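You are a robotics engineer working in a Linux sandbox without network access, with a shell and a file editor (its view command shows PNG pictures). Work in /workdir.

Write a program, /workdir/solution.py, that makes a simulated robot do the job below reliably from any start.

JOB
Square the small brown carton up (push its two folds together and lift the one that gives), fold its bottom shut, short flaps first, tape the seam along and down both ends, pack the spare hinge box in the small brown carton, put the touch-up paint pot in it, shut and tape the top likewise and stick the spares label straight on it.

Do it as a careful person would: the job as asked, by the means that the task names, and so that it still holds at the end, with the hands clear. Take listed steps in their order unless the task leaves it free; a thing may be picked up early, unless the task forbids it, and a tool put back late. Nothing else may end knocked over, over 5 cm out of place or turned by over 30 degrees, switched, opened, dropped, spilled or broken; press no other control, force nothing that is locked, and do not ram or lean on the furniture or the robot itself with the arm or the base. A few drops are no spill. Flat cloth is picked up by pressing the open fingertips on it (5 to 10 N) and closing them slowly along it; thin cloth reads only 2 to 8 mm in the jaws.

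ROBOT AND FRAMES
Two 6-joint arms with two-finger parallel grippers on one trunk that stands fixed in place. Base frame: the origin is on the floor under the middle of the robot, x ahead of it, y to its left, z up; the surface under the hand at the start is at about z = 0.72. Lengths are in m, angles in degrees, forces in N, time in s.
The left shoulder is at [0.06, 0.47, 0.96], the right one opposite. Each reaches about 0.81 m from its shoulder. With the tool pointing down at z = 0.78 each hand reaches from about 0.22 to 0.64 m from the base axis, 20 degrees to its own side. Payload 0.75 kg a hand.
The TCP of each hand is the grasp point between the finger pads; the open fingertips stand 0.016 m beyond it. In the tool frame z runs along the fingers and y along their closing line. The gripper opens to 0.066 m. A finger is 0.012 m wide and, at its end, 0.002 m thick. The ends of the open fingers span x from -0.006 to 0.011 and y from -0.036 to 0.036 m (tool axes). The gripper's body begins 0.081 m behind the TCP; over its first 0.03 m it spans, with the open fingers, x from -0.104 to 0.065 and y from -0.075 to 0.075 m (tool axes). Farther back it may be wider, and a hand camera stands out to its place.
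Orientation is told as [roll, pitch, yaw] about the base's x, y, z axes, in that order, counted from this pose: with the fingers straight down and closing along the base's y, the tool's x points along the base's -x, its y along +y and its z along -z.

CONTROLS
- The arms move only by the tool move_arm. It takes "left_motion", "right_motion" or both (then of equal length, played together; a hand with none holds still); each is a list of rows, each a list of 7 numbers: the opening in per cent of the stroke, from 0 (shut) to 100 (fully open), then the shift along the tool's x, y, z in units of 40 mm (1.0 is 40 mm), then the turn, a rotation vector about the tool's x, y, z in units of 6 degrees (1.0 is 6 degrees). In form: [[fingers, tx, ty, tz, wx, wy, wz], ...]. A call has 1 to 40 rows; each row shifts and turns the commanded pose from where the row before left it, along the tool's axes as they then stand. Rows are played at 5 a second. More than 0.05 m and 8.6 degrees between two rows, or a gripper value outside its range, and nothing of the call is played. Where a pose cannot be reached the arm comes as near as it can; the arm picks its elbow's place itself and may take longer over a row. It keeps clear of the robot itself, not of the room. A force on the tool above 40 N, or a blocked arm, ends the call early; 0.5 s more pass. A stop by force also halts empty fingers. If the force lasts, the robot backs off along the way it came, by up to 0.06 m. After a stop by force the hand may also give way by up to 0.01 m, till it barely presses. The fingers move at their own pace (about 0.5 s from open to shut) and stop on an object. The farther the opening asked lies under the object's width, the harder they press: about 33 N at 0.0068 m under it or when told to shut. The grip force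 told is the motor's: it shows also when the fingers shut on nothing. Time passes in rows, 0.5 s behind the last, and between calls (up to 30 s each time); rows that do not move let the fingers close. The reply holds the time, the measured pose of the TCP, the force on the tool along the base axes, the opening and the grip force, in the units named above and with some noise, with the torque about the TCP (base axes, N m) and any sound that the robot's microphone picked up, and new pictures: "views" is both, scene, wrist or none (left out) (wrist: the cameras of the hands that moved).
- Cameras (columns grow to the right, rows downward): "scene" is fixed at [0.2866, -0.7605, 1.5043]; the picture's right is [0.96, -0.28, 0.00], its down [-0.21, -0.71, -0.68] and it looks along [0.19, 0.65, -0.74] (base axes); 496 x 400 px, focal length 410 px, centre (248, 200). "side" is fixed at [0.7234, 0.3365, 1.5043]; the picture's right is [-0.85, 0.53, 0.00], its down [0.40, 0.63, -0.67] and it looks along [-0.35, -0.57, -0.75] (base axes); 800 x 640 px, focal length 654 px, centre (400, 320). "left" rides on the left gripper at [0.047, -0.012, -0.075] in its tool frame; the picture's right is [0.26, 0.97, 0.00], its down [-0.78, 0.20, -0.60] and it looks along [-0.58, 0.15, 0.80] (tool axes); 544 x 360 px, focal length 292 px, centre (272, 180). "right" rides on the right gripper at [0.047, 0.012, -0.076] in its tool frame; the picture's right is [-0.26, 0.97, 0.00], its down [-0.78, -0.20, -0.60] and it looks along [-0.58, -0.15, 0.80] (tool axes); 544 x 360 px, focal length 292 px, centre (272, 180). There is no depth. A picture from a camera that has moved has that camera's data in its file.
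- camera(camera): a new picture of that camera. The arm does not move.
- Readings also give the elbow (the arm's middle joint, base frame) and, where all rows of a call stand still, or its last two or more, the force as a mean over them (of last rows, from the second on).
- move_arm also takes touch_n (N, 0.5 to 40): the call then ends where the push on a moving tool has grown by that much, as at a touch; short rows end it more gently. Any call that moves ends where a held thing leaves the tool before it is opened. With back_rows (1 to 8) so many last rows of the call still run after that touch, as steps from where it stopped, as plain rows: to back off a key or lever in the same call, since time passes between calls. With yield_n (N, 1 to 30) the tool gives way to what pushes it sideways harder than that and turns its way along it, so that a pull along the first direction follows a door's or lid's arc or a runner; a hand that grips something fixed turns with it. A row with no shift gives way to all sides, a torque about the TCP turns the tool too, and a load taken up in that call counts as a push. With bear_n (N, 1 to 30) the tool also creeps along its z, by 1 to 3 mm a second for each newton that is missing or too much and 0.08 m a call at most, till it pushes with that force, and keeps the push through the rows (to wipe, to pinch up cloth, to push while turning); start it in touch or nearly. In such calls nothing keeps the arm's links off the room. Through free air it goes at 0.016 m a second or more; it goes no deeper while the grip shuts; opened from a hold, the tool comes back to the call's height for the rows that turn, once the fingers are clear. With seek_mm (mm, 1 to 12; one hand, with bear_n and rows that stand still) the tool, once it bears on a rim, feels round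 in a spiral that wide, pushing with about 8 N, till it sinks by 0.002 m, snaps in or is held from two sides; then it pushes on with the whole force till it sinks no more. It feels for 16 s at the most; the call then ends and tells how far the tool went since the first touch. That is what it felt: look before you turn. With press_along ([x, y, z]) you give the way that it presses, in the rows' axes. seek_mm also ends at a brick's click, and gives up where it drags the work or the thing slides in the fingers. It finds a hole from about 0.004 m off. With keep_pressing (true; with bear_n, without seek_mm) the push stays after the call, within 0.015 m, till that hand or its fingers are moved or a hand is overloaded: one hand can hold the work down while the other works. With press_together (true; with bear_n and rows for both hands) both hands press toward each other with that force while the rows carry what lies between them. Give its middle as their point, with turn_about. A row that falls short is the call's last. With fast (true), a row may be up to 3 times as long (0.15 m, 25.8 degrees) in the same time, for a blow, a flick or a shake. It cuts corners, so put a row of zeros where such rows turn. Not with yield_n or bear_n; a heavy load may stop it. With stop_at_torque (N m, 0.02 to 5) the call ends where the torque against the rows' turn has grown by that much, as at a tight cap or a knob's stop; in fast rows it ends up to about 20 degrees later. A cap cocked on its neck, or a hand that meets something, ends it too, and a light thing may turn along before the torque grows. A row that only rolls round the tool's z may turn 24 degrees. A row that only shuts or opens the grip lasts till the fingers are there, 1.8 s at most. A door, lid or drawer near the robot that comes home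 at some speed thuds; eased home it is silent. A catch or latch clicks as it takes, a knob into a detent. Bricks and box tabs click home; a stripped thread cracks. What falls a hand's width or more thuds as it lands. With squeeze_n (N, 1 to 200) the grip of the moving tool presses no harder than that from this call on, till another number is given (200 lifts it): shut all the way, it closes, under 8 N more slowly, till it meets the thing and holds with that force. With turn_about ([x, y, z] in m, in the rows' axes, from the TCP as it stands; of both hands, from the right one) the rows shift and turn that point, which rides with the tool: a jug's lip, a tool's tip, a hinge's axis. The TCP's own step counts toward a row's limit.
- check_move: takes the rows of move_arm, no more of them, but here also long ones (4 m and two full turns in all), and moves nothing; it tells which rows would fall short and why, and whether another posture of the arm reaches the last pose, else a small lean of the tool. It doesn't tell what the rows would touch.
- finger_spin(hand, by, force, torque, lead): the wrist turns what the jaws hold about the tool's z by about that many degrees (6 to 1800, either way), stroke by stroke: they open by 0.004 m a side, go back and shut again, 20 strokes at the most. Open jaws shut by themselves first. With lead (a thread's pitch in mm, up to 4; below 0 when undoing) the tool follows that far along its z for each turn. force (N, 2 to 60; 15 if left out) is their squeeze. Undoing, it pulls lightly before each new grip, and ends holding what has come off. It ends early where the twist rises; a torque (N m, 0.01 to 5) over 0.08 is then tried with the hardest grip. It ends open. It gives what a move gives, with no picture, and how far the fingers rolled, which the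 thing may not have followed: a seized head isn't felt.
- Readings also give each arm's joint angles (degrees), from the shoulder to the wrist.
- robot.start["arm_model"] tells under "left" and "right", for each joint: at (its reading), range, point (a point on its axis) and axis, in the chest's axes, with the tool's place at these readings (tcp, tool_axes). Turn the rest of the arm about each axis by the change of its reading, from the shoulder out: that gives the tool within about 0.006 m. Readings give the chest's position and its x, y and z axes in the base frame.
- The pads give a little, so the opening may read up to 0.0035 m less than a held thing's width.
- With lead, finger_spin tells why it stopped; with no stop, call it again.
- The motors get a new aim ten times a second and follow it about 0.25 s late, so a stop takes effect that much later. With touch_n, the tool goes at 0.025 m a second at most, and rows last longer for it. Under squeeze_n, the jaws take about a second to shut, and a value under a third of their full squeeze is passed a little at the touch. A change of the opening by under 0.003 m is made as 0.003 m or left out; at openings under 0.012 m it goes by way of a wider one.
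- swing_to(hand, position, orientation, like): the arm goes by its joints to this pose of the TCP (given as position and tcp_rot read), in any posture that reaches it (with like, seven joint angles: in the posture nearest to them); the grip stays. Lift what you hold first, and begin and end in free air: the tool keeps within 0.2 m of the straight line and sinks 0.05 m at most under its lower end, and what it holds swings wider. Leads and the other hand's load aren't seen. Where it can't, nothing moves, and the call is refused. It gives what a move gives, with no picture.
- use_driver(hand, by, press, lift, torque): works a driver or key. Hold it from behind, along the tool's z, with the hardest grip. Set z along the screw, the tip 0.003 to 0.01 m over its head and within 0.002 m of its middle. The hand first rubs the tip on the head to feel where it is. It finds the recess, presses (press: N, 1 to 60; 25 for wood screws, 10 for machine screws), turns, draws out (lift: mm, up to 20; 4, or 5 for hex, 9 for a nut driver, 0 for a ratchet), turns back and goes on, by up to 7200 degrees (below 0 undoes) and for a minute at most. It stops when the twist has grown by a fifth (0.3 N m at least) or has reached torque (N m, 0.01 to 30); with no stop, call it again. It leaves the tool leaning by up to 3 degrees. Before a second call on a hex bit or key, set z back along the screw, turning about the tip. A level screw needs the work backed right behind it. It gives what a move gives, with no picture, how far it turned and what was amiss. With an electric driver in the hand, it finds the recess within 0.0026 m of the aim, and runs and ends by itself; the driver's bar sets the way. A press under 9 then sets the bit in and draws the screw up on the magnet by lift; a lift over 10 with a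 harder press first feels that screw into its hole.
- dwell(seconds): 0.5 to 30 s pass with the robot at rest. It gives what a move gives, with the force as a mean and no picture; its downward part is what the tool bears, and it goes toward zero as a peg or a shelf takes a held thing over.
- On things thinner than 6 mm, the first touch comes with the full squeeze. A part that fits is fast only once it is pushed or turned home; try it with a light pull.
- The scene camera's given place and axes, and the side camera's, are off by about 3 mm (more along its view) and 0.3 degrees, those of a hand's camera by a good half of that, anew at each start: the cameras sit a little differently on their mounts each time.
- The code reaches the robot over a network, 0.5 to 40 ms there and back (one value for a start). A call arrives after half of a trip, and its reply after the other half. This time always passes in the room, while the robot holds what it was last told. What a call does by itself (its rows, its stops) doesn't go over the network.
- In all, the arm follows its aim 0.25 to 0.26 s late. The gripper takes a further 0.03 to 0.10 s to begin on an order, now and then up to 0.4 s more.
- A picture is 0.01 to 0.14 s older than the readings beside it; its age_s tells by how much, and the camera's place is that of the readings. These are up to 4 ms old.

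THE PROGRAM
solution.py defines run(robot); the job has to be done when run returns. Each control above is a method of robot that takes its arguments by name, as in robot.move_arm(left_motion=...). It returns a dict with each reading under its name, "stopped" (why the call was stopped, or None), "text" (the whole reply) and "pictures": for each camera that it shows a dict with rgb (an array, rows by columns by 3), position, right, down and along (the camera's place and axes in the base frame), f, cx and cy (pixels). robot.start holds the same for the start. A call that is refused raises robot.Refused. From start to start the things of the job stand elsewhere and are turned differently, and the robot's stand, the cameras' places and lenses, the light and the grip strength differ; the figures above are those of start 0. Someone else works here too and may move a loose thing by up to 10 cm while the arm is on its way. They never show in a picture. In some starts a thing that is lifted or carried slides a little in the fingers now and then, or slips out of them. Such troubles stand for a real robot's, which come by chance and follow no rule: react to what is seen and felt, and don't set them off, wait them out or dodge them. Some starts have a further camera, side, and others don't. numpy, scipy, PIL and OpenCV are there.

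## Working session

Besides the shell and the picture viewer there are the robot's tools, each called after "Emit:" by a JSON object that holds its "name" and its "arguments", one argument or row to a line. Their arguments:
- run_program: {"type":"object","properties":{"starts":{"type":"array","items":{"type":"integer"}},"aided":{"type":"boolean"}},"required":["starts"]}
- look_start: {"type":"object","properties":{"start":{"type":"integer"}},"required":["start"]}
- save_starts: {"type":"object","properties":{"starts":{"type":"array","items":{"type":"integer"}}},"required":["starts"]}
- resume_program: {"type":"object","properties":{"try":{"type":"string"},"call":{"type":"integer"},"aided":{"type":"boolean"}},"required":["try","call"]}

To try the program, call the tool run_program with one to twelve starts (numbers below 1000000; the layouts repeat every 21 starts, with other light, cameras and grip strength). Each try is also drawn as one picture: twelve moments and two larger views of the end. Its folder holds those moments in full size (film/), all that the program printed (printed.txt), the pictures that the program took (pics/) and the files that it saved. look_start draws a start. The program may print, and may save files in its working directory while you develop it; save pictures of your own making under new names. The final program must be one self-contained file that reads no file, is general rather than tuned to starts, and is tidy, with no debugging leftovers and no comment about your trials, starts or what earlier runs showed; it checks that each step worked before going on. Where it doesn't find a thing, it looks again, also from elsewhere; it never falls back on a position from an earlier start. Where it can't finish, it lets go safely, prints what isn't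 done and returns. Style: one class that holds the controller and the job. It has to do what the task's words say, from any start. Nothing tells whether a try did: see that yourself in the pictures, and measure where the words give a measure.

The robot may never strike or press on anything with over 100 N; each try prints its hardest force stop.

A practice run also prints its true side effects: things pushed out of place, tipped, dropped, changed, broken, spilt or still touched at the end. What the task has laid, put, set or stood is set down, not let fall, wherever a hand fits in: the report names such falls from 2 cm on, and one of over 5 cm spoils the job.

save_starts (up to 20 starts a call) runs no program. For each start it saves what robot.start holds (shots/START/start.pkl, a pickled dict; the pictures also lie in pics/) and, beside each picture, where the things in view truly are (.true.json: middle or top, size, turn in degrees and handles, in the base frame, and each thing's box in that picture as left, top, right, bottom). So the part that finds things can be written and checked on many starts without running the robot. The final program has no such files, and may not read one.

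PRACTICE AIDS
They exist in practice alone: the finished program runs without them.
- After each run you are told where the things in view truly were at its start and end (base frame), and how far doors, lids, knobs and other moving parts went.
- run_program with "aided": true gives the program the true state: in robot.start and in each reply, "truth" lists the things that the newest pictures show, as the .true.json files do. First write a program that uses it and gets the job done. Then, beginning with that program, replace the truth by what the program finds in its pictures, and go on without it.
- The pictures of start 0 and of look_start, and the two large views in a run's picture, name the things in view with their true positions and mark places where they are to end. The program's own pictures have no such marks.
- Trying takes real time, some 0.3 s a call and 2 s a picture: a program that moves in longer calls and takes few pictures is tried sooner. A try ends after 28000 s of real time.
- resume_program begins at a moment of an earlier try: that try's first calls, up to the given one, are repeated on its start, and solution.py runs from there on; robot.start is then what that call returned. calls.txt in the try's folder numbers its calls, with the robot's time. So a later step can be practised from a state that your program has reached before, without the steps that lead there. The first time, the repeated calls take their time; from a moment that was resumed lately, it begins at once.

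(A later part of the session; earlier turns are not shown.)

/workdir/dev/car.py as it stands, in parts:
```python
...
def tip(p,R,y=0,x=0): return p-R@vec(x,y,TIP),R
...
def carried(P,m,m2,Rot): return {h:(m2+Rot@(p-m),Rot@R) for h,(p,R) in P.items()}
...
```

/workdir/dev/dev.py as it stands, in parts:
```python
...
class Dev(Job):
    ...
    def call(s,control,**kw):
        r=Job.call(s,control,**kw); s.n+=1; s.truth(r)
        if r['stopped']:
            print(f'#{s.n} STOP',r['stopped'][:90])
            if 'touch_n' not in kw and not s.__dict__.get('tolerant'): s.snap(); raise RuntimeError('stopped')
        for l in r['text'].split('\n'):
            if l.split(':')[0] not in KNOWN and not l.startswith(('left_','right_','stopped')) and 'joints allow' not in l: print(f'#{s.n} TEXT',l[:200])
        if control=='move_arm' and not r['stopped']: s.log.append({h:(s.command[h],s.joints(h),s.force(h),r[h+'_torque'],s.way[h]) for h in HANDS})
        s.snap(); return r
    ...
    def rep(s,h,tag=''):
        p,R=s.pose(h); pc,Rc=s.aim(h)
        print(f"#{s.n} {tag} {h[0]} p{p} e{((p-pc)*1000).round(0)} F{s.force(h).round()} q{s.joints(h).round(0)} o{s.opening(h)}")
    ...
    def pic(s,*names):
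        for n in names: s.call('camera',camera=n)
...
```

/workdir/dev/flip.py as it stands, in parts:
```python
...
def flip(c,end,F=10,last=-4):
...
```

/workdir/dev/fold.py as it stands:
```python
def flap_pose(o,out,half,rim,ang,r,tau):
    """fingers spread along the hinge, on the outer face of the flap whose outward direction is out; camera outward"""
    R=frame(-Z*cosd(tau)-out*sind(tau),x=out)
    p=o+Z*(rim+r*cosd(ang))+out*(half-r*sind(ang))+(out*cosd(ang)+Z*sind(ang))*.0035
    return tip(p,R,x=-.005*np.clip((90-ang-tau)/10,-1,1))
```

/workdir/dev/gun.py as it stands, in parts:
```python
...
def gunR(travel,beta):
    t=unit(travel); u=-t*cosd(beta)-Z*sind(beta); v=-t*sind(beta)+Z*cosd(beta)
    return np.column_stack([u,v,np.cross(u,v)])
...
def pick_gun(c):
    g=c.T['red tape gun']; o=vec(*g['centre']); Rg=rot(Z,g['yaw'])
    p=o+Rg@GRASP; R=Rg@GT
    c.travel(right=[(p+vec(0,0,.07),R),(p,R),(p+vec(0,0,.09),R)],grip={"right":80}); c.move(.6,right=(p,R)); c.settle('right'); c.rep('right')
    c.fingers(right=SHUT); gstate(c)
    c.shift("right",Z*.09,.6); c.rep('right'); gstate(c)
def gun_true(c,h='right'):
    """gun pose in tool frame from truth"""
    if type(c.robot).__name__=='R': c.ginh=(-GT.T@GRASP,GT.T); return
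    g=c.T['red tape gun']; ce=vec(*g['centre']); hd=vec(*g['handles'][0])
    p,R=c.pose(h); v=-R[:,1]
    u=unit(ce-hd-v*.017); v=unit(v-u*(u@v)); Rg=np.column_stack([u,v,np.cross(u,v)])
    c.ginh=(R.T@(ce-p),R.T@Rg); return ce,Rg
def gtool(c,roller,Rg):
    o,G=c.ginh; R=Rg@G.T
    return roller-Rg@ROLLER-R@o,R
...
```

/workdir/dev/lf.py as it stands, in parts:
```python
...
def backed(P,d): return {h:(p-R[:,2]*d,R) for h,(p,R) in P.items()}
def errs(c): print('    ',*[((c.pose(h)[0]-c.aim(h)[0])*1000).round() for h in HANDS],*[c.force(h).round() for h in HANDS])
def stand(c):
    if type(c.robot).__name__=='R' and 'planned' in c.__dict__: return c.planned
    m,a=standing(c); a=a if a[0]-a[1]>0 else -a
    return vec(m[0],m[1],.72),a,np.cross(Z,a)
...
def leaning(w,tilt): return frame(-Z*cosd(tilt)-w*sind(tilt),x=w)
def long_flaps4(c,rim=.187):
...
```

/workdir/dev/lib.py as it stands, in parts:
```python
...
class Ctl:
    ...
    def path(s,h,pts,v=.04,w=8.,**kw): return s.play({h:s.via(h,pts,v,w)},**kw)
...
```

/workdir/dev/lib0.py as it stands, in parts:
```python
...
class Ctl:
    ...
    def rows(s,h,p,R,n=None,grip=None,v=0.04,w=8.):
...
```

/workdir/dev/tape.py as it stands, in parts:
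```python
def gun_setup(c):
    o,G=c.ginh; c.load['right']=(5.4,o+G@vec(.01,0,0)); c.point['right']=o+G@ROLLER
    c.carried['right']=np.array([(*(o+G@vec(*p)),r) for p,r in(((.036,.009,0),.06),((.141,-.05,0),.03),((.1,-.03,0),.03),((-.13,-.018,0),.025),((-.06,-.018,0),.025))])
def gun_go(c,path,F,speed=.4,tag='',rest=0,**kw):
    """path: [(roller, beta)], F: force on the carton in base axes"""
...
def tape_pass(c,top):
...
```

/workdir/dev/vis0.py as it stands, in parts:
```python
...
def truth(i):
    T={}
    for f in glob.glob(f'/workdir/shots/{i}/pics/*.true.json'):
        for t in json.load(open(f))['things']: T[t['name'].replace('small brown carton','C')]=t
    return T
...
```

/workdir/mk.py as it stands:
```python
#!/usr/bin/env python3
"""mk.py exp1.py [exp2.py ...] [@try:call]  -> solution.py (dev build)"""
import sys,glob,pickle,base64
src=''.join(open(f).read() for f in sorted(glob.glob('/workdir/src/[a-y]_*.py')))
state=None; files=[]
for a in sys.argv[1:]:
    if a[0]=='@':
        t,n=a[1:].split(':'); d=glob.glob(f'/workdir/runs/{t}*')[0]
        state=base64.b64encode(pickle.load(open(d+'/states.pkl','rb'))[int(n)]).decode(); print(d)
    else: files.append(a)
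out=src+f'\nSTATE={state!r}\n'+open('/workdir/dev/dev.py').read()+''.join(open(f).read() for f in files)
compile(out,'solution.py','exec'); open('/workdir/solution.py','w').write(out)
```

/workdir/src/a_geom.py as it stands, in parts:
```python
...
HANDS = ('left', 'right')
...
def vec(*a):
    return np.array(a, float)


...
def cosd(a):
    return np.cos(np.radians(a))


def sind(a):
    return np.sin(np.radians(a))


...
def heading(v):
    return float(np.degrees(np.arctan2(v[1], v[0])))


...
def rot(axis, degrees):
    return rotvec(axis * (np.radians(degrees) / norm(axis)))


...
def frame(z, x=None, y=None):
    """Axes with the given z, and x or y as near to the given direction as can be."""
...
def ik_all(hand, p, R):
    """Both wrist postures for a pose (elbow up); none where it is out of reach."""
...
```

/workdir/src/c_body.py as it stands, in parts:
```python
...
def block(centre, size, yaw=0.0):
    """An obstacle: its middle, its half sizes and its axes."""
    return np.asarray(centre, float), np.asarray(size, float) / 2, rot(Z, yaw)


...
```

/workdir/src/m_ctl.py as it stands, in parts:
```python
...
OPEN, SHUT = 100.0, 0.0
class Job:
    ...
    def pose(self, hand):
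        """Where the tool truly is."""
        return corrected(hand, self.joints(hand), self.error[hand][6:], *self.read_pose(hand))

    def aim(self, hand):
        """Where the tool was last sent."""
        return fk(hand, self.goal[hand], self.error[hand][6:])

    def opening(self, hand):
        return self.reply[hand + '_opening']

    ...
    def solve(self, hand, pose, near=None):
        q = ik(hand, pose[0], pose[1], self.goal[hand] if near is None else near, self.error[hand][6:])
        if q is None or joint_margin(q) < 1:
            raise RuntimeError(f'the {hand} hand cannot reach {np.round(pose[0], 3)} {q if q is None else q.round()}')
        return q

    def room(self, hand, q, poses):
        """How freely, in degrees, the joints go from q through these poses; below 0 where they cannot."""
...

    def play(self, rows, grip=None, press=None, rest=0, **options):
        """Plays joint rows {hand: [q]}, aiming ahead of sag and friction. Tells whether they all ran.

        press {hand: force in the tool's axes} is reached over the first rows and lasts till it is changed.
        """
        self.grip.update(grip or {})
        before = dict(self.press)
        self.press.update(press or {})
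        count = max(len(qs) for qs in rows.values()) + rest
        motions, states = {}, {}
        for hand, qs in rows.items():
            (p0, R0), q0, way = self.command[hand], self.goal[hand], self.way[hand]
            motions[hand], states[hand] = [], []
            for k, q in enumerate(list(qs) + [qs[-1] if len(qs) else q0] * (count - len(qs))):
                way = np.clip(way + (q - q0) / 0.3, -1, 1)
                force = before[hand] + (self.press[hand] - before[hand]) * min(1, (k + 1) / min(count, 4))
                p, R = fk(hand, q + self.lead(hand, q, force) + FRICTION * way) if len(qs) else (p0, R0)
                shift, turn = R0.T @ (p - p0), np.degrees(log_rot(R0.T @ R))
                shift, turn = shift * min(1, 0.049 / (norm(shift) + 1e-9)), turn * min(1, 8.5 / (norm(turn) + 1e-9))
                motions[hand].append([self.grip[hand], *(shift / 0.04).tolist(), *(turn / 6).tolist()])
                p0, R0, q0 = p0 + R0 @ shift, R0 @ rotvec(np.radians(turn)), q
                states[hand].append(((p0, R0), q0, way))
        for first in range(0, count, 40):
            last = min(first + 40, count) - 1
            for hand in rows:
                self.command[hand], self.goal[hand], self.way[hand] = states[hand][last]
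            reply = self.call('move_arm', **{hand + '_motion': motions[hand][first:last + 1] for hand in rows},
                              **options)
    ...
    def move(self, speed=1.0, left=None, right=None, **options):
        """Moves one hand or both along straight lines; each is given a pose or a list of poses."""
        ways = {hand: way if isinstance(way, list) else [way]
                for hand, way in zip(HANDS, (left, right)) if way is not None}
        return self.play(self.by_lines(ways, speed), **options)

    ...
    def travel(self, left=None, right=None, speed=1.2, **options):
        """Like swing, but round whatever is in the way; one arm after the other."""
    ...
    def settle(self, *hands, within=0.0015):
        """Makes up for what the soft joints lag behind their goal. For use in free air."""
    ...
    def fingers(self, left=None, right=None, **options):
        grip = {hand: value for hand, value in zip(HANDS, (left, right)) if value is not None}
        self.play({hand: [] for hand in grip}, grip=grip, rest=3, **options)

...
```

```bash
cd /workdir
cat dev/vis0.py | head -12; python3 - <<'E'
import sys; sys.path.insert(0,'/workdir/dev')
from vis0 import *
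for i in range(20):
    T=truth(i); T={t['name']:t for t in T} if isinstance(T,list) else T
    f=lambda n:(lambda t:'%.2f %.2f %4d'%(t['centre'][0],t['centre'][1],t['yaw']) if t else '-')(T.get(n))
    print('%2d'%i,*[f(n)+' |' for n in('small brown carton','spare hinge box','touch-up paint pot','label feeder','spares label','red tape gun','carton leaflet')])
for n in('spare hinge box','touch-up paint pot','label feeder','spares label'): print(T[n])
E
```

```text
import json,pickle,glob,numpy as np,cv2
def truth(i):
    T={}
    for f in glob.glob(f'/workdir/shots/{i}/pics/*.true.json'):
        for t in json.load(open(f))['things']: T[t['name'].replace('small brown carton','C')]=t
    return T
def start(i): return pickle.load(open(f'/workdir/shots/{i}/start.pkl','rb'))
def loadpic(path):
    p=json.load(open(path[:-4]+'.json')); p={k:(np.array(v) if isinstance(v,list) else v) for k,v in p.items()}
    p['rgb']=cv2.imread(path)[:,:,::-1].copy(); return p
def proj(p,P):
    d=np.asarray(P,float)-p['position']; z=d@p['along']
 0 - | 0.42 -0.45   14 | 0.56 -0.44 -112 | 0.49 0.10  -81 | 0.47 0.10  -81 | - | - |
 1 - | 0.40 -0.41 -171 | 0.53 -0.39 -106 | 0.55 0.17  -92 | 0.53 0.17  -92 | 0.43 -0.55    9 | 0.69 -0.13  -88 |
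 2 - | 0.48 -0.43    1 | 0.57 -0.43 -100 | 0.56 0.16 -101 | 0.54 0.17 -101 | 0.57 -0.57    1 | - |
 3 - | 0.44 -0.42  -30 | 0.59 -0.43  -98 | 0.55 0.15  -95 | 0.52 0.15  -95 | 0.43 -0.54    1 | - |
 4 - | 0.44 -0.42  110 | 0.54 -0.43  -97 | 0.56 0.16  -72 | 0.53 0.15  -72 | 0.45 -0.57    3 | 0.74 -0.17 -106 |
 5 - | 0.44 -0.41  108 | 0.59 -0.41  -90 | 0.57 0.16  -90 | 0.54 0.16  -90 | 0.47 -0.54    0 | - |
 6 - | 0.46 -0.41  -77 | 0.59 -0.40  -89 | 0.60 0.16  -94 | 0.58 0.16  -94 | - | - |
 7 - | 0.39 -0.45   49 | 0.54 -0.44  -85 | 0.55 0.10  -86 | 0.52 0.10  -86 | 0.44 -0.59    1 | - |
 8 - | 0.43 -0.42  162 | 0.59 -0.41  -90 | - | 0.54 0.16  -90 | 0.47 -0.54    0 | - |
 9 - | 0.51 -0.40   66 | 0.60 -0.42  -95 | - | 0.55 0.16  -77 | - | - |
10 - | 0.45 -0.43 -104 | 0.56 -0.41 -125 | - | 0.59 0.17 -119 | 0.43 -0.56   -1 | 0.80 -0.18  -92 |
11 - | 0.40 -0.46   -5 | 0.51 -0.45 -113 | 0.55 0.12 -101 | 0.53 0.12 -101 | 0.47 -0.62   -4 | 0.71 -0.29  -81 |
12 - | 0.43 -0.46 -132 | 0.54 -0.46  -90 | 0.52 0.11  -90 | 0.49 0.11  -90 | - | - |
13 - | 0.50 -0.39    3 | 0.59 -0.40  -92 | 0.60 0.14 -103 | 0.57 0.15 -103 | 0.46 -0.52   -2 | 0.76 -0.20  -96 |
14 - | 0.42 -0.45   26 | 0.54 -0.46  -90 | 0.52 0.11  -90 | 0.49 0.11  -90 | - | - |
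15 - | 0.43 -0.44  -19 | 0.60 -0.44  -98 | 0.56 0.16  -75 | 0.54 0.15  -75 | 0.48 -0.56    2 | - |
16 - | 0.40 -0.44  -10 | 0.55 -0.45  -82 | 0.52 0.13  -90 | 0.50 0.13  -90 | 0.46 -0.58   -8 | - |
17 - | 0.46 -0.42 -151 | 0.59 -0.41  -90 | - | 0.54 0.16  -90 | 0.47 -0.54    0 | 0.77 -0.19  -90 |
18 - | 0.42 -0.46    0 | 0.54 -0.46  -90 | 0.52 0.11  -90 | 0.49 0.11  -90 | - | - |
19 - | 0.42 -0.46    0 | 0.54 -0.46  -90 | 0.52 0.11  -90 | 0.49 0.11  -90 | - | - |
{'name': 'spare hinge box', 'centre': [0.42, -0.46, 0.741], 'size': [0.085, 0.052, 0.042], 'yaw': 0.0, 'tilt': 0, 'foot_top_z': [0.72, 0.762]}
{'name': 'touch-up paint pot', 'centre': [0.54, -0.46, 0.748], 'size': [0.051, 0.051, 0.056], 'yaw': -90.0, 'tilt': 0, 'foot_top_z': [0.72, 0.776]}
{'name': 'label feeder', 'centre': [0.52, 0.11, 0.757], 'size': [0.12, 0.118, 0.075], 'yaw': -90.0, 'tilt': 0, 'foot_top_z': [0.72, 0.795], 'box': [258, 134, 366, 245]}
{'name': 'spares label', 'centre': [0.494, 0.11, 0.795], 'size': [0.076, 0.114, 0.0], 'yaw': -90.0, 'tilt': 0, 'foot_top_z': [0.794, 0.796], 'box': [279, 143, 362, 231]}
```

```bash
cd /workdir && cat > dev/pack.py <<'E'
def flaps(c,tag):
    if type(c.robot).__name__=='R': return
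    T=c.T; o,a,b=stand(c); loc=lambda n:(lambda p:(vec((p-o)@a,(p-o)@b,p[2]-.72)*1000).round())(vec(*T[n]['centre']))
    print(f'#{c.n}',tag,(o[:2]*1000).round(),round(heading(a)),[T[f'C {k} top flap']['now'] for k in('left','right','front','back')],loc('spare hinge box'),loc('touch-up paint pot'),((c.pose('right')[0]-c.aim('right')[0])*1000).round())
def pack(c,name,side,height,tau=28):
    h='right'; t=c.T[name]; p=vec(*t['centre'][:2],.72+height); o,a,b=stand(c)
    R=leaning(-b*side,tau); P=lambda y,z:(o+b*side*y+Z*(z+height),R)
    ys=(.005,.015,.036,.038) if 'box' in name else (.015,.02,.042,.044)
    way=[P(y,z) for y,z in zip(ys,(.21,.165,.09,.006))]
    c.blocks['carton']=block(o+Z*.095,(.245,.175,.19),heading(a))
    best=None
    for yaw in ([t['yaw'],t['yaw']+180] if 'box' in name else [90,-90]):
        G=leaning(rot(Z,yaw)@X,tau)
        for q in ik_all(h,p+Z*.08,G):
            r=c.room(h,q,[(p,G),(p+Z*.22,G)]+way)
            if best is None or r>best[0]: best=r,q,G
    r,q,G=best; print(name,round(r),q.round())
    c.travel(right=c.solve(h,(p+Z*.08,G),q),grip={h:OPEN}); c.move(.6,right=(p,G)); c.settle(h); c.fingers(right=SHUT,squeeze_n=15); print(c.opening(h))
    c.move(.8,right=[(p+Z*.22,G),way[0]]); c.settle(h); flaps(c,'over')
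    for w in way[1:]: c.move(.4,right=w); flaps(c,'in')
    c.pic('side'); c.fingers(right=OPEN,squeeze_n=200); flaps(c,'open')
    c.move(.6,right=way[2::-1]); flaps(c,'out')
E
cat > dev/e33.py <<'E'
def experiment(c):
    c.__dict__.pop('planned',None)
    c.travel(left=vec(30,0,100,*c.goal['left'][3:]))
    pack(c,'spare hinge box',-1,.039); pack(c,'touch-up paint pot',1,.05)
    c.travel(right=vec(15,-5,110,*c.goal['right'][3:])); c.pic('side')
E
./mk.py dev/gun.py dev/car.py dev/fold.py dev/lf.py dev/tape.py dev/flip.py dev/pack.py dev/e33.py @057:212 && ./dry.py 10 | grep -E "ERR|Trace|WARN|box|pot"
```

```text
/workdir/runs/057_start10
spare hinge box 13 [  -8.   20.  114.   38.   50. -109.]
WARN q3 right 48 ['pack:939']
WARN q3 right 48 ['pack:939']
WARN q3 right 48 ['pack:939']
WARN q3 right 48 ['pack:939']
WARN q3 right 52 ['pack:940']
WARN q3 right 62 ['pack:940']
WARN q3 right 48 ['pack:942']
touch-up paint pot 23 [  -4.   38.   78.   30.   69. -107.]
WARN q3 right 49 ['pack:938']
WARN q3 right 64 ['pack:939']
```

```bash
cd /workdir && python3 - <<'E'
s=open('dev/pack.py').read()
s=s.replace("R=leaning(-b*side,tau); P=lambda y,z:(o+b*side*y+Z*(z+height),R)","P=lambda y,z,t:(o+b*side*y+Z*(z+height),leaning(-b*side,t))")
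s=s.replace("way=[P(y,z) for y,z in zip(ys,(.21,.165,.09,.006))]","way=[P(y,z,t) for y,z,t in zip(ys,(.22,.165,.09,.006),(10,17,tau,tau) if side<0 else [tau]*4)]")
s=s.replace("(p+Z*.22,G)","(p+Z*.1,G),(vec(.38,-.33,.97),G)")
open('dev/pack.py','w').write(s)
E
./mk.py dev/gun.py dev/car.py dev/fold.py dev/lf.py dev/tape.py dev/flip.py dev/pack.py dev/e33.py @057:212 && ./dry.py 10 | grep -E "ERR|Trace|WARN|box|pot"
```

```text
/workdir/runs/057_start10
spare hinge box 18 [  -8.   20.  114.   38.   50. -109.]
WARN q3 right 66 ['pack:939']
WARN q3 right 66 ['pack:939']
WARN q3 right 66 ['pack:939']
WARN q3 right 66 ['pack:939']
WARN q3 right 66 ['pack:942']
touch-up paint pot 23 [  -4.   38.   78.   30.   69. -107.]
```

Emit:
{"name": "resume_program", "arguments": {
  "try": "057_start10",
  "call": 212,
  "aided": true
}}

```text
start 10: the program ran to its end; ended at 480 s after 33 calls; force stops 0; side effects: none; picture: runs/058_start10/film.png
truly, at the start (base frame, m): small brown carton middle [0.42, -0.015, 0.722], turned -85.0 degrees; spare hinge box middle [0.453, -0.429, 0.741], turned -104.0 degrees; small brown carton inside top [0.375, -0.019, 0.808], turned -85.0 degrees; touch-up paint pot middle [0.56, -0.414, 0.748], turned -125.0 degrees; spares label middle [0.587, 0.168, 0.795], turned -119.0 degrees; small brown carton back wall middle [0.436, -0.184, 0.732], turned to 178.0 degrees (shut 90.0, open 0.0); small brown carton back top flap middle [0.529, -0.175, 0.732], turned to 0.0 degrees (shut 90.0, open 0.0); small brown carton back bottom flap middle [0.342, -0.192, 0.732], turned to 0.0 degrees (shut 90.0, open 0.0); small brown carton left bottom flap middle [0.327, 0.012, 0.729], turned to 0.0 degrees (shut 90.0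, open 0.0); small brown carton front bottom flap middle [0.326, -0.023, 0.722], turned to 0.0 degrees (shut 90.0, open 0.0); small brown carton left wall middle [0.416, 0.02, 0.729], turned to 2.0 degrees (shut 90.0, open 0.0); red tape gun middle [0.434, -0.557, 0.749], turned -1.0 degrees; small brown carton left top flap middle [0.506, 0.029, 0.729], turned to 0.0 degrees (shut 90.0, open 0.0); carton leaflet middle [0.799, -0.185, 0.853], turned -92.0 degrees; small brown carton front top flap middle [0.513, -0.006, 0.722], turned to 0.0 degrees (shut 90.0, open 0.0)
truly, at the end (base frame, m): small brown carton middle [0.354, -0.195, 0.772], turned 177.0 degrees; spare hinge box middle [0.362, -0.139, 0.745], turned 87.0 degrees; touch-up paint pot middle [0.368, -0.059, 0.752], turned -128.0 degrees; spares label middle [0.587, 0.168, 0.795], turned -119.0 degrees; small brown carton front top flap middle [0.354, -0.195, 0.866], turned to 0.3 degrees (shut 90.0, open 0.0); small brown carton left top flap middle [0.481, -0.115, 0.862], turned to 0.5 degrees (shut 90.0, open 0.0); small brown carton right top flap middle [0.238, -0.101, 0.862], turned to 0.8 degrees (shut 90.0, open 0.0); small brown carton left wall middle [0.481, -0.115, 0.772], turned to 90.3 degrees (shut 90.0, open 0.0); small brown carton back top flap middle [0.365, -0.022, 0.866], turned to 0.5 degrees (shut 90.0, open 0.0); small brown carton front bottom flap middle [0.356, -0.152, 0.722], turned to 90.4 degrees (shut 90.0, open 0.0); small brown carton left bottom flap middle [0.438, -0.113, 0.729], turned to 94.3 degrees (shut 90.0, open 0.0); small brown carton right wall middle [0.238, -0.101, 0.772], turned to 90.3 degrees (shut 90.0, open 0.0); red tape gun middle [0.435, -0.548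, 0.749], turned 2.0 degrees; small brown carton right bottom flap middle [0.281, -0.104, 0.728], turned to 93.4 degrees (shut 90.0, open 0.0); small brown carton back wall middle [0.365, -0.022, 0.772], turned to 89.7 degrees (shut 90.0, open 0.0); small brown carton back bottom flap middle [0.363, -0.065, 0.722], turned to 90.5 degrees (shut 90.0, open 0.0)
truly, parts that move: small brown carton back wall turns from 90 (shut) to 0 (open) degrees: 178 at the start, 89.6 to 178 on the way, 89.7 at the end; small brown carton back top flap turns from 90 (shut) to 0 (open) degrees: 0 at the start, 0 to 1.7 on the way, 0.5 at the end; small brown carton back bottom flap turns from 90 (shut) to 0 (open) degrees: 0 at the start, 0 to 90.7 on the way, 90.5 at the end; small brown carton left bottom flap turns from 90 (shut) to 0 (open) degrees: 0 at the start, 0 to 98.4 on the way, 94.3 at the end; small brown carton front bottom flap turns from 90 (shut) to 0 (open) degrees: 0 at the start, 0 to 90.6 on the way, 90.4 at the end; small brown carton left wall turns from 90 (shut) to 0 (open) degrees: 2 at the start, 2 to 90.4 on the way, 90.3 at the end; small brown carton left top flap turns from 90 (shut) to 0 (open) degrees: 0 at the start, 0 to 0.5 on the way, 0.5 at the end; small brown carton front top flap turns from 90 (shut) to 0 (open) degrees: 0 at the start, 0 to 0.3 on the way, 0.3 at the end
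spare hinge box 18 [  -8.   20.  114.   38.   50. -109.]
0.0517
#224 over [ 360. -108.] -3 [0.5, 0.8, 0.3, 0.6] [  1.   6. 241.] [ 218. -294.   28.] [-2. -0. -1.]
#225 in [ 360. -108.] -3 [0.5, 0.8, 0.3, 0.6] [  6.  -7. 189.] [ 218. -294.   28.] [ 3. -1.  2.]
#226 in [ 360. -108.] -3 [0.5, 0.8, 0.3, 0.6] [  6. -30. 112.] [ 218. -294.   28.] [3. 1. 2.]
#227 in [ 360. -108.] -3 [0.5, 0.8, 0.3, 0.6] [  4. -30.  29.] [ 218. -294.   28.] [2. 2. 3.]
#229 open [ 360. -108.] -3 [0.5, 0.8, 0.3, 0.6] [  4. -31.  25.] [ 218. -294.   28.] [2. 1. 2.]
#230 out [ 360. -108.] -3 [0.5, 0.8, 0.3, 0.6] [  4. -31.  25.] [ 218. -294.   28.] [-1.  1.  1.]
touch-up paint pot 23 [  -4.   38.   78.   30.   69. -107.]
0.0512
#237 over [ 360. -108.] -3 [0.5, 0.8, 0.3, 0.6] [  4. -31.  25.] [  3.  16. 245.] [ 0. -0. -1.]
#238 in [ 360. -108.] -3 [0.5, 0.8, 0.3, 0.6] [  4. -31.  25.] [  4.  21. 191.] [2. 0. 0.]
#239 in [ 360. -108.] -3 [0.5, 0.8, 0.3, 0.6] [  4. -31.  25.] [  4.  43. 116.] [ 1. -0.  0.]
#240 in [ 360. -108.] -3 [0.5, 0.8, 0.3, 0.6] [  4. -31.  25.] [ 6. 47. 34.] [3. 3. 2.]
#242 open [ 360. -108.] -3 [0.5, 0.8, 0.3, 0.4] [  4. -31.  25.] [ 6. 49. 32.] [3. 3. 3.]
#243 out [ 360. -108.] -3 [0.5, 0.8, 0.3, 0.5] [  4. -31.  25.] [ 6. 49. 32.] [-0.  1. -0.]
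```

```bash
cd /workdir
cat > dev/sf.py <<'E'
def grips(o,a,b,rim):
    return {'left':(o+b*.0855-a*.02+Z*(rim+.069),frame(-Z*cosd(35)+a*sind(35),x=-a)),'right':(o-b*.0855+a*.04+Z*(rim+.069),frame(-Z*cosd(15)-a*sind(15),x=-a))}
def yaw2(c,end,psi,rim):
    o,a,b=stand(c); G=grips(o,a,b,rim); turn=psi-heading(a)
    W=[carried(G,o,o+(end-o)*f+Z*.008,rot(Z,turn*f)) for f in np.linspace(0,1,7)]+[carried(G,o,end,rot(Z,turn))]
    U=backed(G,.07); c.blocks['carton']=block(o+Z*(rim+.087)/2,(.245,.175,rim+.087),heading(a))
    c.travel(**{h:[U[h],G[h]]+[w[h] for w in W] for h in HANDS},grip={'left':OPEN,'right':OPEN})
    c.move(.6,**G); c.settle(*HANDS); c.fingers(SHUT,SHUT); c.state('grip')
    c.move(.5,**{h:[w[h] for w in W] for h in HANDS}); c.state('turned')
    c.planned=(end,rot(Z,psi)@X,rot(Z,psi)@Y)
def short_flap(c,h,rim):
    o,a,b=stand(c); s=-1 if h=='left' else 1; w=-b*s; R=leaning(w,12)
    S=lambda x,z:tip(o+a*s*x+Z*(rim+z)-w*.010,R)
    arc=[S(.12+.033-.052*sind(t)+.004*cosd(t),.058*cosd(t)+.003*sind(t)) for t in(-25,0,25,50,70,90)]
    c.blocks['carton']=block(o+Z*(rim+.087)/2,(.245,.175,rim+.087),heading(a))
    c.fingers(**{h:OPEN}); c.move(.7,**{h:backed({h:c.aim(h)},.06)[h]})
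    c.travel(**{h:[S(.18,.11),arc[0],S(.101,-.05)]})
    c.move(.6,**{h:arc}); c.state('arc'); errs(c)
    c.move(.4,**{h:S(.101,-.05)}); c.state('plunged')
    c.move(.15,**{h:S(.115,-.05)},grip={h:15},squeeze_n=6,rest=3); c.state('shut'); print(c.opening(h)); errs(c)
    c.move(.3,**{h:S(.108,-.05)},grip={h:OPEN},squeeze_n=200,rest=1); c.move(.7,**{h:[S(.108,0),S(.11,.12)]}); c.state('out')
def regrip(c,h,rim):
    o,a,b=stand(c); G=grips(o,a,b,rim); U=backed(G,.07)
    c.travel(**{h:[U[h],G[h]]}); c.move(.6,**{h:G[h]}); c.settle(h); c.fingers(**{h:SHUT}); c.state('regrip')
E
cat > dev/e34.py <<'E'
def experiment(c):
    c.__dict__.pop('planned',None)
    yaw2(c,vec(.35,-.10,.72),-26,.104)
    short_flap(c,'left',.100); regrip(c,'left',.104); short_flap(c,'right',.100)
    long_flaps4(c,.104); c.pic('side')
    pick_gun(c); gun_true(c)
    o,a,b=stand(c); c.t=-a; gun_setup(c); top=c.top=.8255; r=.013
    c.blocks['carton']=block(o+Z*.053,(.245,.175,.106),heading(a))
    P=lambda s,z:o*vec(1,1,0)+a*s+Z*z; far=.1235
    c.travel(right=[gtool(c,P(far+.04,top+.02),gunR(-a,90)),gtool(c,P(far+.03,top-.04),gunR(-a,104)),gtool(c,P(0,top+r),gunR(-a,75)),gtool(c,P(-far-r,top-.05),gunR(-a,35))],speed=.8)
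    gun_go(c,[(P(far+.03,top-.04),104)],0*Z,.5,'pre'); c.settle('right'); gun_true(c); gun_setup(c); c.rep('right'); c.pic('left')
    tape_pass(c,top)
    c.travel(right=vec(15,-5,110,*c.goal['right'][3:])); c.pic('side')
E
echo 'dev/gun.py dev/car.py dev/fold.py dev/lf.py dev/tape.py dev/flip.py dev/pack.py dev/sf.py' > L
./mk.py $(cat L) dev/e34.py @058:245 && ./dry.py 10 | grep -E "ERR|Trace|WARN"
```

```text
/workdir/runs/058_start10
WARN q3 left 64 ['short_flap:960']
WARN q3 left 64 ['short_flap:961']
WARN q3 left 54 ['short_flap:963']
WARN q3 left 56 ['regrip:966']
WARN q3 right 65 ['short_flap:959']
```

```bash
cd /workdir && python3 - <<'E'
s=open('dev/sf.py').read()
s=s.replace("[S(.108,0),S(.11,.12)]","[S(.108,.03),high]").replace("[S(.18,.11),arc[0]","[high,arc[0]")
s=s.replace("    c.blocks['carton']=block(o+Z*(rim+.087)/2,(.245,.175,rim+.087),heading(a))\n    c.fingers","    high=tip(o+a*s*.175+Z*(rim+.11)+w*.0,leaning(w,28))\n    c.blocks['carton']=block(o+Z*(rim+.087)/2,(.245,.175,rim+.087),heading(a))\n    c.fingers")
s=s.replace("[S(.108,.03),high]","[S(.108,.03),tip(o+a*s*.12+Z*(rim+.11),leaning(w,28))]")
open('dev/sf.py','w').write(s)
E
sed -i 's/vec(.35,-.10,.72)/vec(.35,-.095,.72)/' dev/e34.py; ./mk.py $(cat L) dev/e34.py @058:245 && ./dry.py 10 | grep -E "ERR|Trace|WARN"
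```

```text
/workdir/runs/058_start10
WARN q3 left 66 ['short_flap:961']
```

Emit:
{"name": "resume_program", "arguments": {
  "try": "058_start10",
  "call": 245,
  "aided": true
}}

```text
start 10: the program ran to its end; ended at 559 s after 37 calls; force stops 1, the hardest at 41 N; side effects: spares carton is still touched; spares carton back top is still touched; spares carton front top is still touched; picture: runs/059_start10/film.png
truly, at the start (base frame, m): small brown carton middle [0.42, -0.015, 0.722], turned -85.0 degrees; spare hinge box middle [0.453, -0.429, 0.741], turned -104.0 degrees; small brown carton inside top [0.375, -0.019, 0.808], turned -85.0 degrees; touch-up paint pot middle [0.56, -0.414, 0.748], turned -125.0 degrees; spares label middle [0.587, 0.168, 0.795], turned -119.0 degrees; small brown carton back wall middle [0.436, -0.184, 0.732], turned to 178.0 degrees (shut 90.0, open 0.0); small brown carton back top flap middle [0.529, -0.175, 0.732], turned to 0.0 degrees (shut 90.0, open 0.0); small brown carton back bottom flap middle [0.342, -0.192, 0.732], turned to 0.0 degrees (shut 90.0, open 0.0); small brown carton left bottom flap middle [0.327, 0.012, 0.729], turned to 0.0 degrees (shut 90.0, open 0.0); small brown carton front bottom flap middle [0.326, -0.023, 0.722], turned to 0.0 degrees (shut 90.0, open 0.0); small brown carton left wall middle [0.416, 0.02, 0.729], turned to 2.0 degrees (shut 90.0, open 0.0); red tape gun middle [0.434, -0.557, 0.749], turned -1.0 degrees; small brown carton left top flap middle [0.506, 0.029, 0.729], turned to 0.0 degrees (shut 90.0, open 0.0); carton leaflet middle [0.799, -0.185, 0.853], turned -92.0 degrees; small brown carton front top flap middle [0.513, -0.006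, 0.722], turned to 0.0 degrees (shut 90.0, open 0.0)
truly, at the end (base frame, m): small brown carton middle [0.37, -0.129, 0.772], turned 171.0 degrees; spare hinge box middle [0.385, -0.074, 0.745], turned 81.0 degrees; spares label middle [0.587, 0.168, 0.795], turned -119.0 degrees; small brown carton front top flap middle [0.37, -0.128, 0.866], turned to 1.2 degrees (shut 90.0, open 0.0); small brown carton right top flap middle [0.305, -0.03, 0.83], turned to 75.7 degrees (shut 90.0, open 0.0); small brown carton back top flap middle [0.397, 0.035, 0.866], turned to 9.6 degrees (shut 90.0, open 0.0); small brown carton left top flap middle [0.463, -0.056, 0.83], turned to 75.3 degrees (shut 90.0, open 0.0); small brown carton back wall middle [0.398, 0.043, 0.772], turned to 90.1 degrees (shut 90.0, open 0.0); small brown carton right wall middle [0.264, -0.023, 0.772], turned to 89.9 degrees (shut 90.0, open 0.0); small brown carton left bottom flap middle [0.462, -0.056, 0.728], turned to 93.4 degrees (shut 90.0, open 0.0); small brown carton right bottom flap middle [0.306, -0.03, 0.726], turned to 90.0 degrees (shut 90.0, open 0.0); small brown carton left wall middle [0.504, -0.063, 0.772], turned to 89.9 degrees (shut 90.0, open 0.0); label feeder middle [0.61, 0.155, 0.757], turned -119.0 degrees; red tape gun middle [0.435, -0.548, 0.749], turned 2.0 degrees; carton leaflet middle [0.799, -0.185, 0.853], turned -92.0 degrees
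truly, parts that move: small brown carton back wall turns from 90 (shut) to 0 (open) degrees: 178 at the start, 89.7 to 178 on the way, 90.1 at the end; small brown carton back top flap turns from 90 (shut) to 0 (open) degrees: 0 at the start, -0.3 to 9.6 on the way, 9.6 at the end; small brown carton back bottom flap turns from 90 (shut) to 0 (open) degrees: 0 at the start, 0 to 90.5 on the way, 90.5 at the end; small brown carton left bottom flap turns from 90 (shut) to 0 (open) degrees: 0 at the start, 0 to 94.3 on the way, 93.4 at the end; small brown carton front bottom flap turns from 90 (shut) to 0 (open) degrees: 0 at the start, 0 to 90.5 on the way, 90.2 at the end; small brown carton left wall turns from 90 (shut) to 0 (open) degrees: 2 at the start, 2 to 90.3 on the way, 89.9 at the end; small brown carton left top flap turns from 90 (shut) to 0 (open) degrees: 0 at the start, 0 to 139.1 on the way, 75.3 at the end; small brown carton front top flap turns from 90 (shut) to 0 (open) degrees: 0 at the start, 0 to 6.4 on the way, 1.2 at the end
#251 grip C[0.354, -0.194, 0.772] yaw 177.0 tilt 90 wall 90 botLRFB 94 93 90 90 top 0 1 2 1
#252 turned C[0.311, -0.171, 0.772] yaw 154.0 tilt 90 wall 90 botLRFB 94 93 90 90 top 0 1 1 2
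#256 arc C[0.311, -0.171, 0.772] yaw 154.0 tilt 90 wall 90 botLRFB 94 92 90 90 top 0 86 1 2
     [-5. -4.  4.] [-0. -0. -0.] [-6. 12.  5.] [ 3. -2.  9.]
#257 plunged C[0.311, -0.171, 0.772] yaw 154.0 tilt 90 wall 90 botLRFB 94 92 90 90 top 0 130 1 2
#258 shut C[0.311, -0.17, 0.772] yaw 154.0 tilt 90 wall 90 botLRFB 94 92 90 90 top 0 142 1 2
0.0432
     [ 5. -5.  7.] [-1. -0. -0.] [ 5. -8.  0.] [ 1. -2.  8.]
#260 out C[0.311, -0.17, 0.772] yaw 154.0 tilt 90 wall 90 botLRFB 94 91 90 90 top 0 76 1 2
#265 regrip C[0.311, -0.17, 0.772] yaw 154.0 tilt 90 wall 90 botLRFB 94 90 90 90 top 0 76 1 0
#269 arc C[0.309, -0.17, 0.772] yaw 154.0 tilt 90 wall 90 botLRFB 94 90 90 90 top 80 76 1 0
     [-0. -1. -0.] [ 6. -3.  9.] [ 1. -2.  2.] [2. 0. 7.]
#270 plunged C[0.309, -0.17, 0.772] yaw 154.0 tilt 90 wall 90 botLRFB 94 90 90 90 top 131 76 1 0
#271 shut C[0.313, -0.17, 0.772] yaw 155.0 tilt 90 wall 90 botLRFB 94 90 90 90 top 139 76 1 0
0.0418
     [ 2.  1. -0.] [-8. 13.  8.] [ 1. -2.  1.] [-10.  -4.   3.]
#273 out C[0.313, -0.17, 0.772] yaw 155.0 tilt 90 wall 90 botLRFB 94 90 90 90 top 76 76 1 0
#278 right folded C[0.359, -0.133, 0.772] yaw 157.0 tilt 90 wall 90 botLRFB 94 90 90 90 top 76 76 2 8
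     [39. 31. -1.] [  2. -12.  -8.] [ 7. 10.  4.] [ -4. -10.   4.]
#282 STOP stopped in row 12 (left hand): the force on the tool passed its limit at 41 N (the reading
ERROR ['experiment:972', 'long_flaps4:839', 'fold:838', 'move:480', 'play:651', 'play:468', 'call:645'] RuntimeError('stopped')
```

```bash
cd /workdir
python3 - <<'E'
s=open('dev/sf.py').read()
s=s.replace("c.move(.15,**{h:S(.115,-.05)},grip={h:15},squeeze_n=6,rest=3)","c.move(.12,**{h:S(.117,-.05)},grip={h:0},squeeze_n=12,rest=6)")
open('dev/sf.py','w').write(s)
s=open('dev/e34.py').read()
s=s.replace("    yaw2(c,vec(.35,-.095,.72),-26,.104)\n","")
open('dev/e35.py','w').write(s)
E
./mk.py $(cat L) dev/e35.py @059:252 && ./dry.py 10 | grep -E "ERR|Trace|WARN"
```

```text
/workdir/runs/059_start10
```

Emit:
{"name": "resume_program", "arguments": {
  "try": "059_start10",
  "call": 252,
  "aided": true
}}

```text
start 10: the program ran to its end; ended at 567 s after 35 calls; force stops 1, the hardest at 43 N; side effects: spares carton front top is still touched; spares carton back top is still touched; picture: runs/060_start10/film.png
truly, at the start (base frame, m): small brown carton middle [0.42, -0.015, 0.722], turned -85.0 degrees; spare hinge box middle [0.453, -0.429, 0.741], turned -104.0 degrees; small brown carton inside top [0.375, -0.019, 0.808], turned -85.0 degrees; touch-up paint pot middle [0.56, -0.414, 0.748], turned -125.0 degrees; spares label middle [0.587, 0.168, 0.795], turned -119.0 degrees; small brown carton back wall middle [0.436, -0.184, 0.732], turned to 178.0 degrees (shut 90.0, open 0.0); small brown carton back top flap middle [0.529, -0.175, 0.732], turned to 0.0 degrees (shut 90.0, open 0.0); small brown carton back bottom flap middle [0.342, -0.192, 0.732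], turned to 0.0 degrees (shut 90.0, open 0.0); small brown carton left bottom flap middle [0.327, 0.012, 0.729], turned to 0.0 degrees (shut 90.0, open 0.0); small brown carton front bottom flap middle [0.326, -0.023, 0.722], turned to 0.0 degrees (shut 90.0, open 0.0); small brown carton left wall middle [0.416, 0.02, 0.729], turned to 2.0 degrees (shut 90.0, open 0.0); red tape gun middle [0.434, -0.557, 0.749], turned -1.0 degrees; small brown carton left top flap middle [0.506, 0.029, 0.729], turned to 0.0 degrees (shut 90.0, open 0.0); carton leaflet middle [0.799, -0.185, 0.853], turned -92.0 degrees; small brown carton front top flap middle [0.513, -0.006, 0.722], turned to 0.0 degrees (shut 90.0, open 0.0)
truly, at the end (base frame, m): small brown carton middle [0.359, -0.117, 0.772], turned 175.0 degrees; spare hinge box middle [0.369, -0.061, 0.745], turned 85.0 degrees; small brown carton inside top [0.366, -0.031, 0.728], turned 175.0 degrees; spares label middle [0.587, 0.168, 0.795], turned -119.0 degrees; small brown carton front top flap middle [0.359, -0.116, 0.866], turned to 1.2 degrees (shut 90.0, open 0.0); small brown carton right top flap middle [0.287, -0.024, 0.827], turned to 80.0 degrees (shut 90.0, open 0.0); small brown carton back top flap middle [0.372, 0.049, 0.866], turned to 9.6 degrees (shut 90.0, open 0.0); small brown carton right wall middle [0.245, -0.02, 0.772], turned to 89.7 degrees (shut 90.0, open 0.0); small brown carton left top flap middle [0.445, -0.037, 0.828], turned to 77.8 degrees (shut 90.0, open 0.0); small brown carton right bottom flap middle [0.288, -0.024, 0.726], turned to 89.9 degrees (shut 90.0, open 0.0); small brown carton back wall middle [0.373, 0.056, 0.772], turned to 90.3 degrees (shut 90.0, open 0.0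); small brown carton left bottom flap middle [0.444, -0.037, 0.728], turned to 93.5 degrees (shut 90.0, open 0.0); small brown carton left wall middle [0.487, -0.041, 0.772], turned to 89.7 degrees (shut 90.0, open 0.0); label feeder middle [0.61, 0.155, 0.757], turned -119.0 degrees; red tape gun middle [0.435, -0.548, 0.749], turned 2.0 degrees; carton leaflet middle [0.799, -0.185, 0.853], turned -92.0 degrees
truly, parts that move: small brown carton back wall turns from 90 (shut) to 0 (open) degrees: 178 at the start, 89.7 to 178 on the way, 90.3 at the end; small brown carton back top flap turns from 90 (shut) to 0 (open) degrees: 0 at the start, -0.5 to 13.4 on the way, 9.6 at the end; small brown carton back bottom flap turns from 90 (shut) to 0 (open) degrees: 0 at the start, 0 to 0 on the way, 0 at the end; small brown carton left bottom flap turns from 90 (shut) to 0 (open) degrees: 0 at the start, 0 to 94.3 on the way, 93.5 at the end; small brown carton front bottom flap turns from 90 (shut) to 0 (open) degrees: 0 at the start, 0 to 90.4 on the way, 90.1 at the end; small brown carton left wall turns from 90 (shut) to 0 (open) degrees: 2 at the start, 2 to 90.3 on the way, 89.7 at the end; small brown carton left top flap turns from 90 (shut) to 0 (open) degrees: 0 at the start, 0 to 145.8 on the way, 77.8 at the end; small brown carton front top flap turns from 90 (shut) to 0 (open) degrees: 0 at the start, 0 to 4.6 on the way, 1.2 at the end
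#256 arc C[0.311, -0.171, 0.772] yaw 154.0 tilt 90 wall 90 botLRFB 94 92 90 90 top 0 85 1 2
     [-5. -4.  4.] [-0. -1. -0.] [-6. 12.  5.] [ 2. -2.  8.]
#257 plunged C[0.311, -0.171, 0.772] yaw 154.0 tilt 90 wall 90 botLRFB 94 92 90 90 top 0 130 1 2
#258 shut C[0.31, -0.17, 0.772] yaw 154.0 tilt 90 wall 90 botLRFB 94 92 90 90 top 0 148 2 2
0.0312
     [ 6. -4.  7.] [-1.  0. -0.] [ 4. -7.  2.] [ 0. -1.  7.]
#260 out C[0.31, -0.17, 0.772] yaw 154.0 tilt 90 wall 90 botLRFB 94 91 90 90 top 0 80 1 2
#266 regrip C[0.31, -0.17, 0.772] yaw 154.0 tilt 90 wall 90 botLRFB 94 90 90 90 top 0 80 1 0
#270 arc C[0.308, -0.17, 0.773] yaw 154.0 tilt 90 wall 90 botLRFB 94 90 90 90 top 80 80 1 0
     [-2.  0. -0.] [ 4. -3.  9.] [-1.  2.  0.] [ 2. -1.  7.]
#271 plunged C[0.309, -0.169, 0.773] yaw 154.0 tilt 90 wall 90 botLRFB 94 90 90 90 top 131 80 1 0
#272 shut C[0.315, -0.169, 0.772] yaw 155.0 tilt 90 wall 90 botLRFB 94 90 90 90 top 146 80 1 0
0.0335
     [2. 1. 0.] [-5. 11.  8.] [ 0.  1. -1.] [-8. -4.  3.]
#274 out C[0.315, -0.169, 0.772] yaw 155.0 tilt 90 wall 90 botLRFB 94 90 90 90 top 78 80 1 0
#279 right folded C[0.362, -0.132, 0.772] yaw 157.0 tilt 90 wall 90 botLRFB 94 90 90 90 top 78 80 2 8
     [40. 32. -1.] [  4. -13.  -8.] [ 7.  8. -0.] [ -3. -11.   6.]
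#284 left folded C[0.366, -0.124, 0.772] yaw 174.0 tilt 90 wall 90 botLRFB 94 90 90 90 top 78 80 1 13
     [16.  5. 22.] [  4. -11.  -8.] [-4. 17. 30.] [-0. -7.  3.]
#287 STOP stopped in row 7 (left hand): the force on the tool passed its limit at 43 N (the readings
ERROR ['experiment:971', 'long_flaps4:842', 'move:480', 'play:651', 'play:468', 'call:645'] RuntimeError('stopped')
```

```bash
cd /workdir
python3 - <<'E'
s=open('src/m_ctl.py').read()
s=s.replace("def play(self, rows, grip=None, press=None, rest=0, **options):","def play(self, rows, grip=None, press=None, rest=0, gradually=False, **options):")
s=s.replace('''        self.grip.update(grip or {})
        before = dict(self.press)
''','''        before, grip_before = dict(self.press), dict(self.grip)
        self.grip.update(grip or {})
''')
s=s.replace('''                motions[hand].append([self.grip[hand], *(shift''','''                fingers = np.interp(k + 1, [0, len(qs) if gradually else 1], [grip_before[hand], self.grip[hand]])
                motions[hand].append([float(fingers), *(shift''')
s=s.replace('''till it is changed.
''','''till it is changed.
        grip {hand: per cent} is asked for at once, or gradually over the rows.
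''')
open('src/m_ctl.py','w').write(s)
s=open('dev/sf.py').read()
s=s.replace("c.move(.12,**{h:S(.117,-.05)},grip={h:0},squeeze_n=12,rest=6)","c.move(.08,**{h:S(.117,-.052)},grip={h:15},gradually=True,rest=3)")
s=s.replace("c.move(.3,**{h:S(.108,-.05)},grip={h:OPEN},squeeze_n=200,rest=1)","c.move(.12,**{h:S(.108,-.05)},grip={h:OPEN},gradually=True)")
s=s.replace("c.state('out')","c.state('out')\n    if type(c.robot).__name__!='R' and max(c.T['C left top flap']['now'],c.T['C right top flap']['now'])<85: raise RuntimeError('flap')")
open('dev/sf.py','w').write(s)
E
./mk.py $(cat L) dev/e35.py @059:252 && ./dry.py 10 | grep -E "ERR|Trace|WARN"
```

```text
/workdir/runs/059_start10
```

Emit:
{"name": "resume_program", "arguments": {
  "try": "059_start10",
  "call": 252,
  "aided": true
}}

```text
start 10: the program ran to its end; ended at 510 s after 6 calls; force stops 0; side effects: spares carton right is still touched; spares carton right top is still touched; spares carton front top is still touched; picture: runs/061_start10/film.png
truly, at the start (base frame, m): small brown carton middle [0.42, -0.015, 0.722], turned -85.0 degrees; spare hinge box middle [0.453, -0.429, 0.741], turned -104.0 degrees; small brown carton inside top [0.375, -0.019, 0.808], turned -85.0 degrees; touch-up paint pot middle [0.56, -0.414, 0.748], turned -125.0 degrees; spares label middle [0.587, 0.168, 0.795], turned -119.0 degrees; small brown carton back wall middle [0.436, -0.184, 0.732], turned to 178.0 degrees (shut 90.0, open 0.0); small brown carton back top flap middle [0.529, -0.175, 0.732], turned to 0.0 degrees (shut 90.0, open 0.0); small brown carton back bottom flap middle [0.342, -0.192, 0.732], turned to 0.0 degrees (shut 90.0, open 0.0); small brown carton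 left bottom flap middle [0.327, 0.012, 0.729], turned to 0.0 degrees (shut 90.0, open 0.0); small brown carton front bottom flap middle [0.326, -0.023, 0.722], turned to 0.0 degrees (shut 90.0, open 0.0); small brown carton left wall middle [0.416, 0.02, 0.729], turned to 2.0 degrees (shut 90.0, open 0.0); red tape gun middle [0.434, -0.557, 0.749], turned -1.0 degrees; small brown carton left top flap middle [0.506, 0.029, 0.729], turned to 0.0 degrees (shut 90.0, open 0.0); carton leaflet middle [0.799, -0.185, 0.853], turned -92.0 degrees; small brown carton front top flap middle [0.513, -0.006, 0.722], turned to 0.0 degrees (shut 90.0, open 0.0)
truly, at the end (base frame, m): small brown carton middle [0.311, -0.173, 0.772], turned 153.0 degrees; spare hinge box middle [0.342, -0.125, 0.745], turned 63.0 degrees; small brown carton inside top [0.351, -0.096, 0.728], turned 153.0 degrees; touch-up paint pot middle [0.38, -0.055, 0.752], turned -152.0 degrees; spares label middle [0.587, 0.168, 0.795], turned -119.0 degrees; small brown carton right top flap middle [0.249, -0.043, 0.776], turned to 172.0 degrees (shut 90.0, open 0.0); small brown carton right wall middle [0.244, -0.04, 0.772], turned to 90.4 degrees (shut 90.0, open 0.0); small brown carton front top flap middle [0.312, -0.171, 0.866], turned to 3.2 degrees (shut 90.0, open 0.0); small brown carton right bottom flap middle [0.282, -0.06, 0.727], turned to 91.5 degrees (shut 90.0, open 0.0); small brown carton left top flap middle [0.459, -0.152, 0.862], turned to 0.5 degrees (shut 90.0, open 0.0); small brown carton front bottom flap middle [0.331, -0.134, 0.722], turned to 90.3 degrees (shut 90.0, open 0.0); small brown carton back bottom flap middle [0.372, -0.057, 0.722], turned to 90.3 degrees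 (shut 90.0, open 0.0); small brown carton back wall middle [0.392, -0.019, 0.772], turned to 89.6 degrees (shut 90.0, open 0.0); small brown carton left wall middle [0.46, -0.152, 0.772], turned to 90.4 degrees (shut 90.0, open 0.0); small brown carton back top flap middle [0.392, -0.02, 0.866], turned to 1.5 degrees (shut 90.0, open 0.0); small brown carton left bottom flap middle [0.422, -0.132, 0.729], turned to 94.2 degrees (shut 90.0, open 0.0)
truly, parts that move: small brown carton back wall turns from 90 (shut) to 0 (open) degrees: 178 at the start, 89.6 to 178 on the way, 89.6 at the end; small brown carton back top flap turns from 90 (shut) to 0 (open) degrees: 0 at the start, 0 to 1.6 on the way, 1.5 at the end; small brown carton back bottom flap turns from 90 (shut) to 0 (open) degrees: 0 at the start, 0 to 90.4 on the way, 90.3 at the end; small brown carton left bottom flap turns from 90 (shut) to 0 (open) degrees: 0 at the start, 0 to 94.2 on the way, 94.2 at the end; small brown carton front bottom flap turns from 90 (shut) to 0 (open) degrees: 0 at the start, 0 to 90.4 on the way, 90.3 at the end; small brown carton left wall turns from 90 (shut) to 0 (open) degrees: 2 at the start, 2 to 90.4 on the way, 90.4 at the end; small brown carton left top flap turns from 90 (shut) to 0 (open) degrees: 0 at the start, 0 to 0.5 on the way, 0.5 at the end; small brown carton front top flap turns from 90 (shut) to 0 (open) degrees: 0 at the start, 0 to 3.2 on the way, 3.2 at the end
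#256 arc C[0.311, -0.171, 0.772] yaw 154.0 tilt 90 wall 90 botLRFB 94 92 90 90 top 0 86 1 2
     [-5. -4.  4.] [-0. -1. -0.] [-6. 12.  5.] [ 1. -1.  8.]
#257 plunged C[0.311, -0.171, 0.772] yaw 154.0 tilt 90 wall 90 botLRFB 94 92 90 90 top 0 130 1 2
#258 STOP stopped in row 10 (left hand): the held thing left the tool; the commanded pose is now the
ERROR ['experiment:973', 'short_flap:965', 'move:482', 'play:653', 'play:470', 'call:647'] RuntimeError('stopped')
```

```bash
cd /workdir
python3 - <<'E'
s=open('dev/sf.py').read()
s=s.replace("grip={h:15}","grip={h:20}")
open('dev/sf.py','w').write(s)
s=open('dev/dev.py').read()
s=s.replace("if 'touch_n' not in kw and","if 'touch_n' not in kw and 'held thing' not in r['stopped'] and")
open('dev/dev.py','w').write(s)
E
./mk.py $(cat L) dev/e35.py @059:252 && ./dry.py 10 | grep -E "ERR|Trace|WARN"
```

```text
/workdir/runs/059_start10
```

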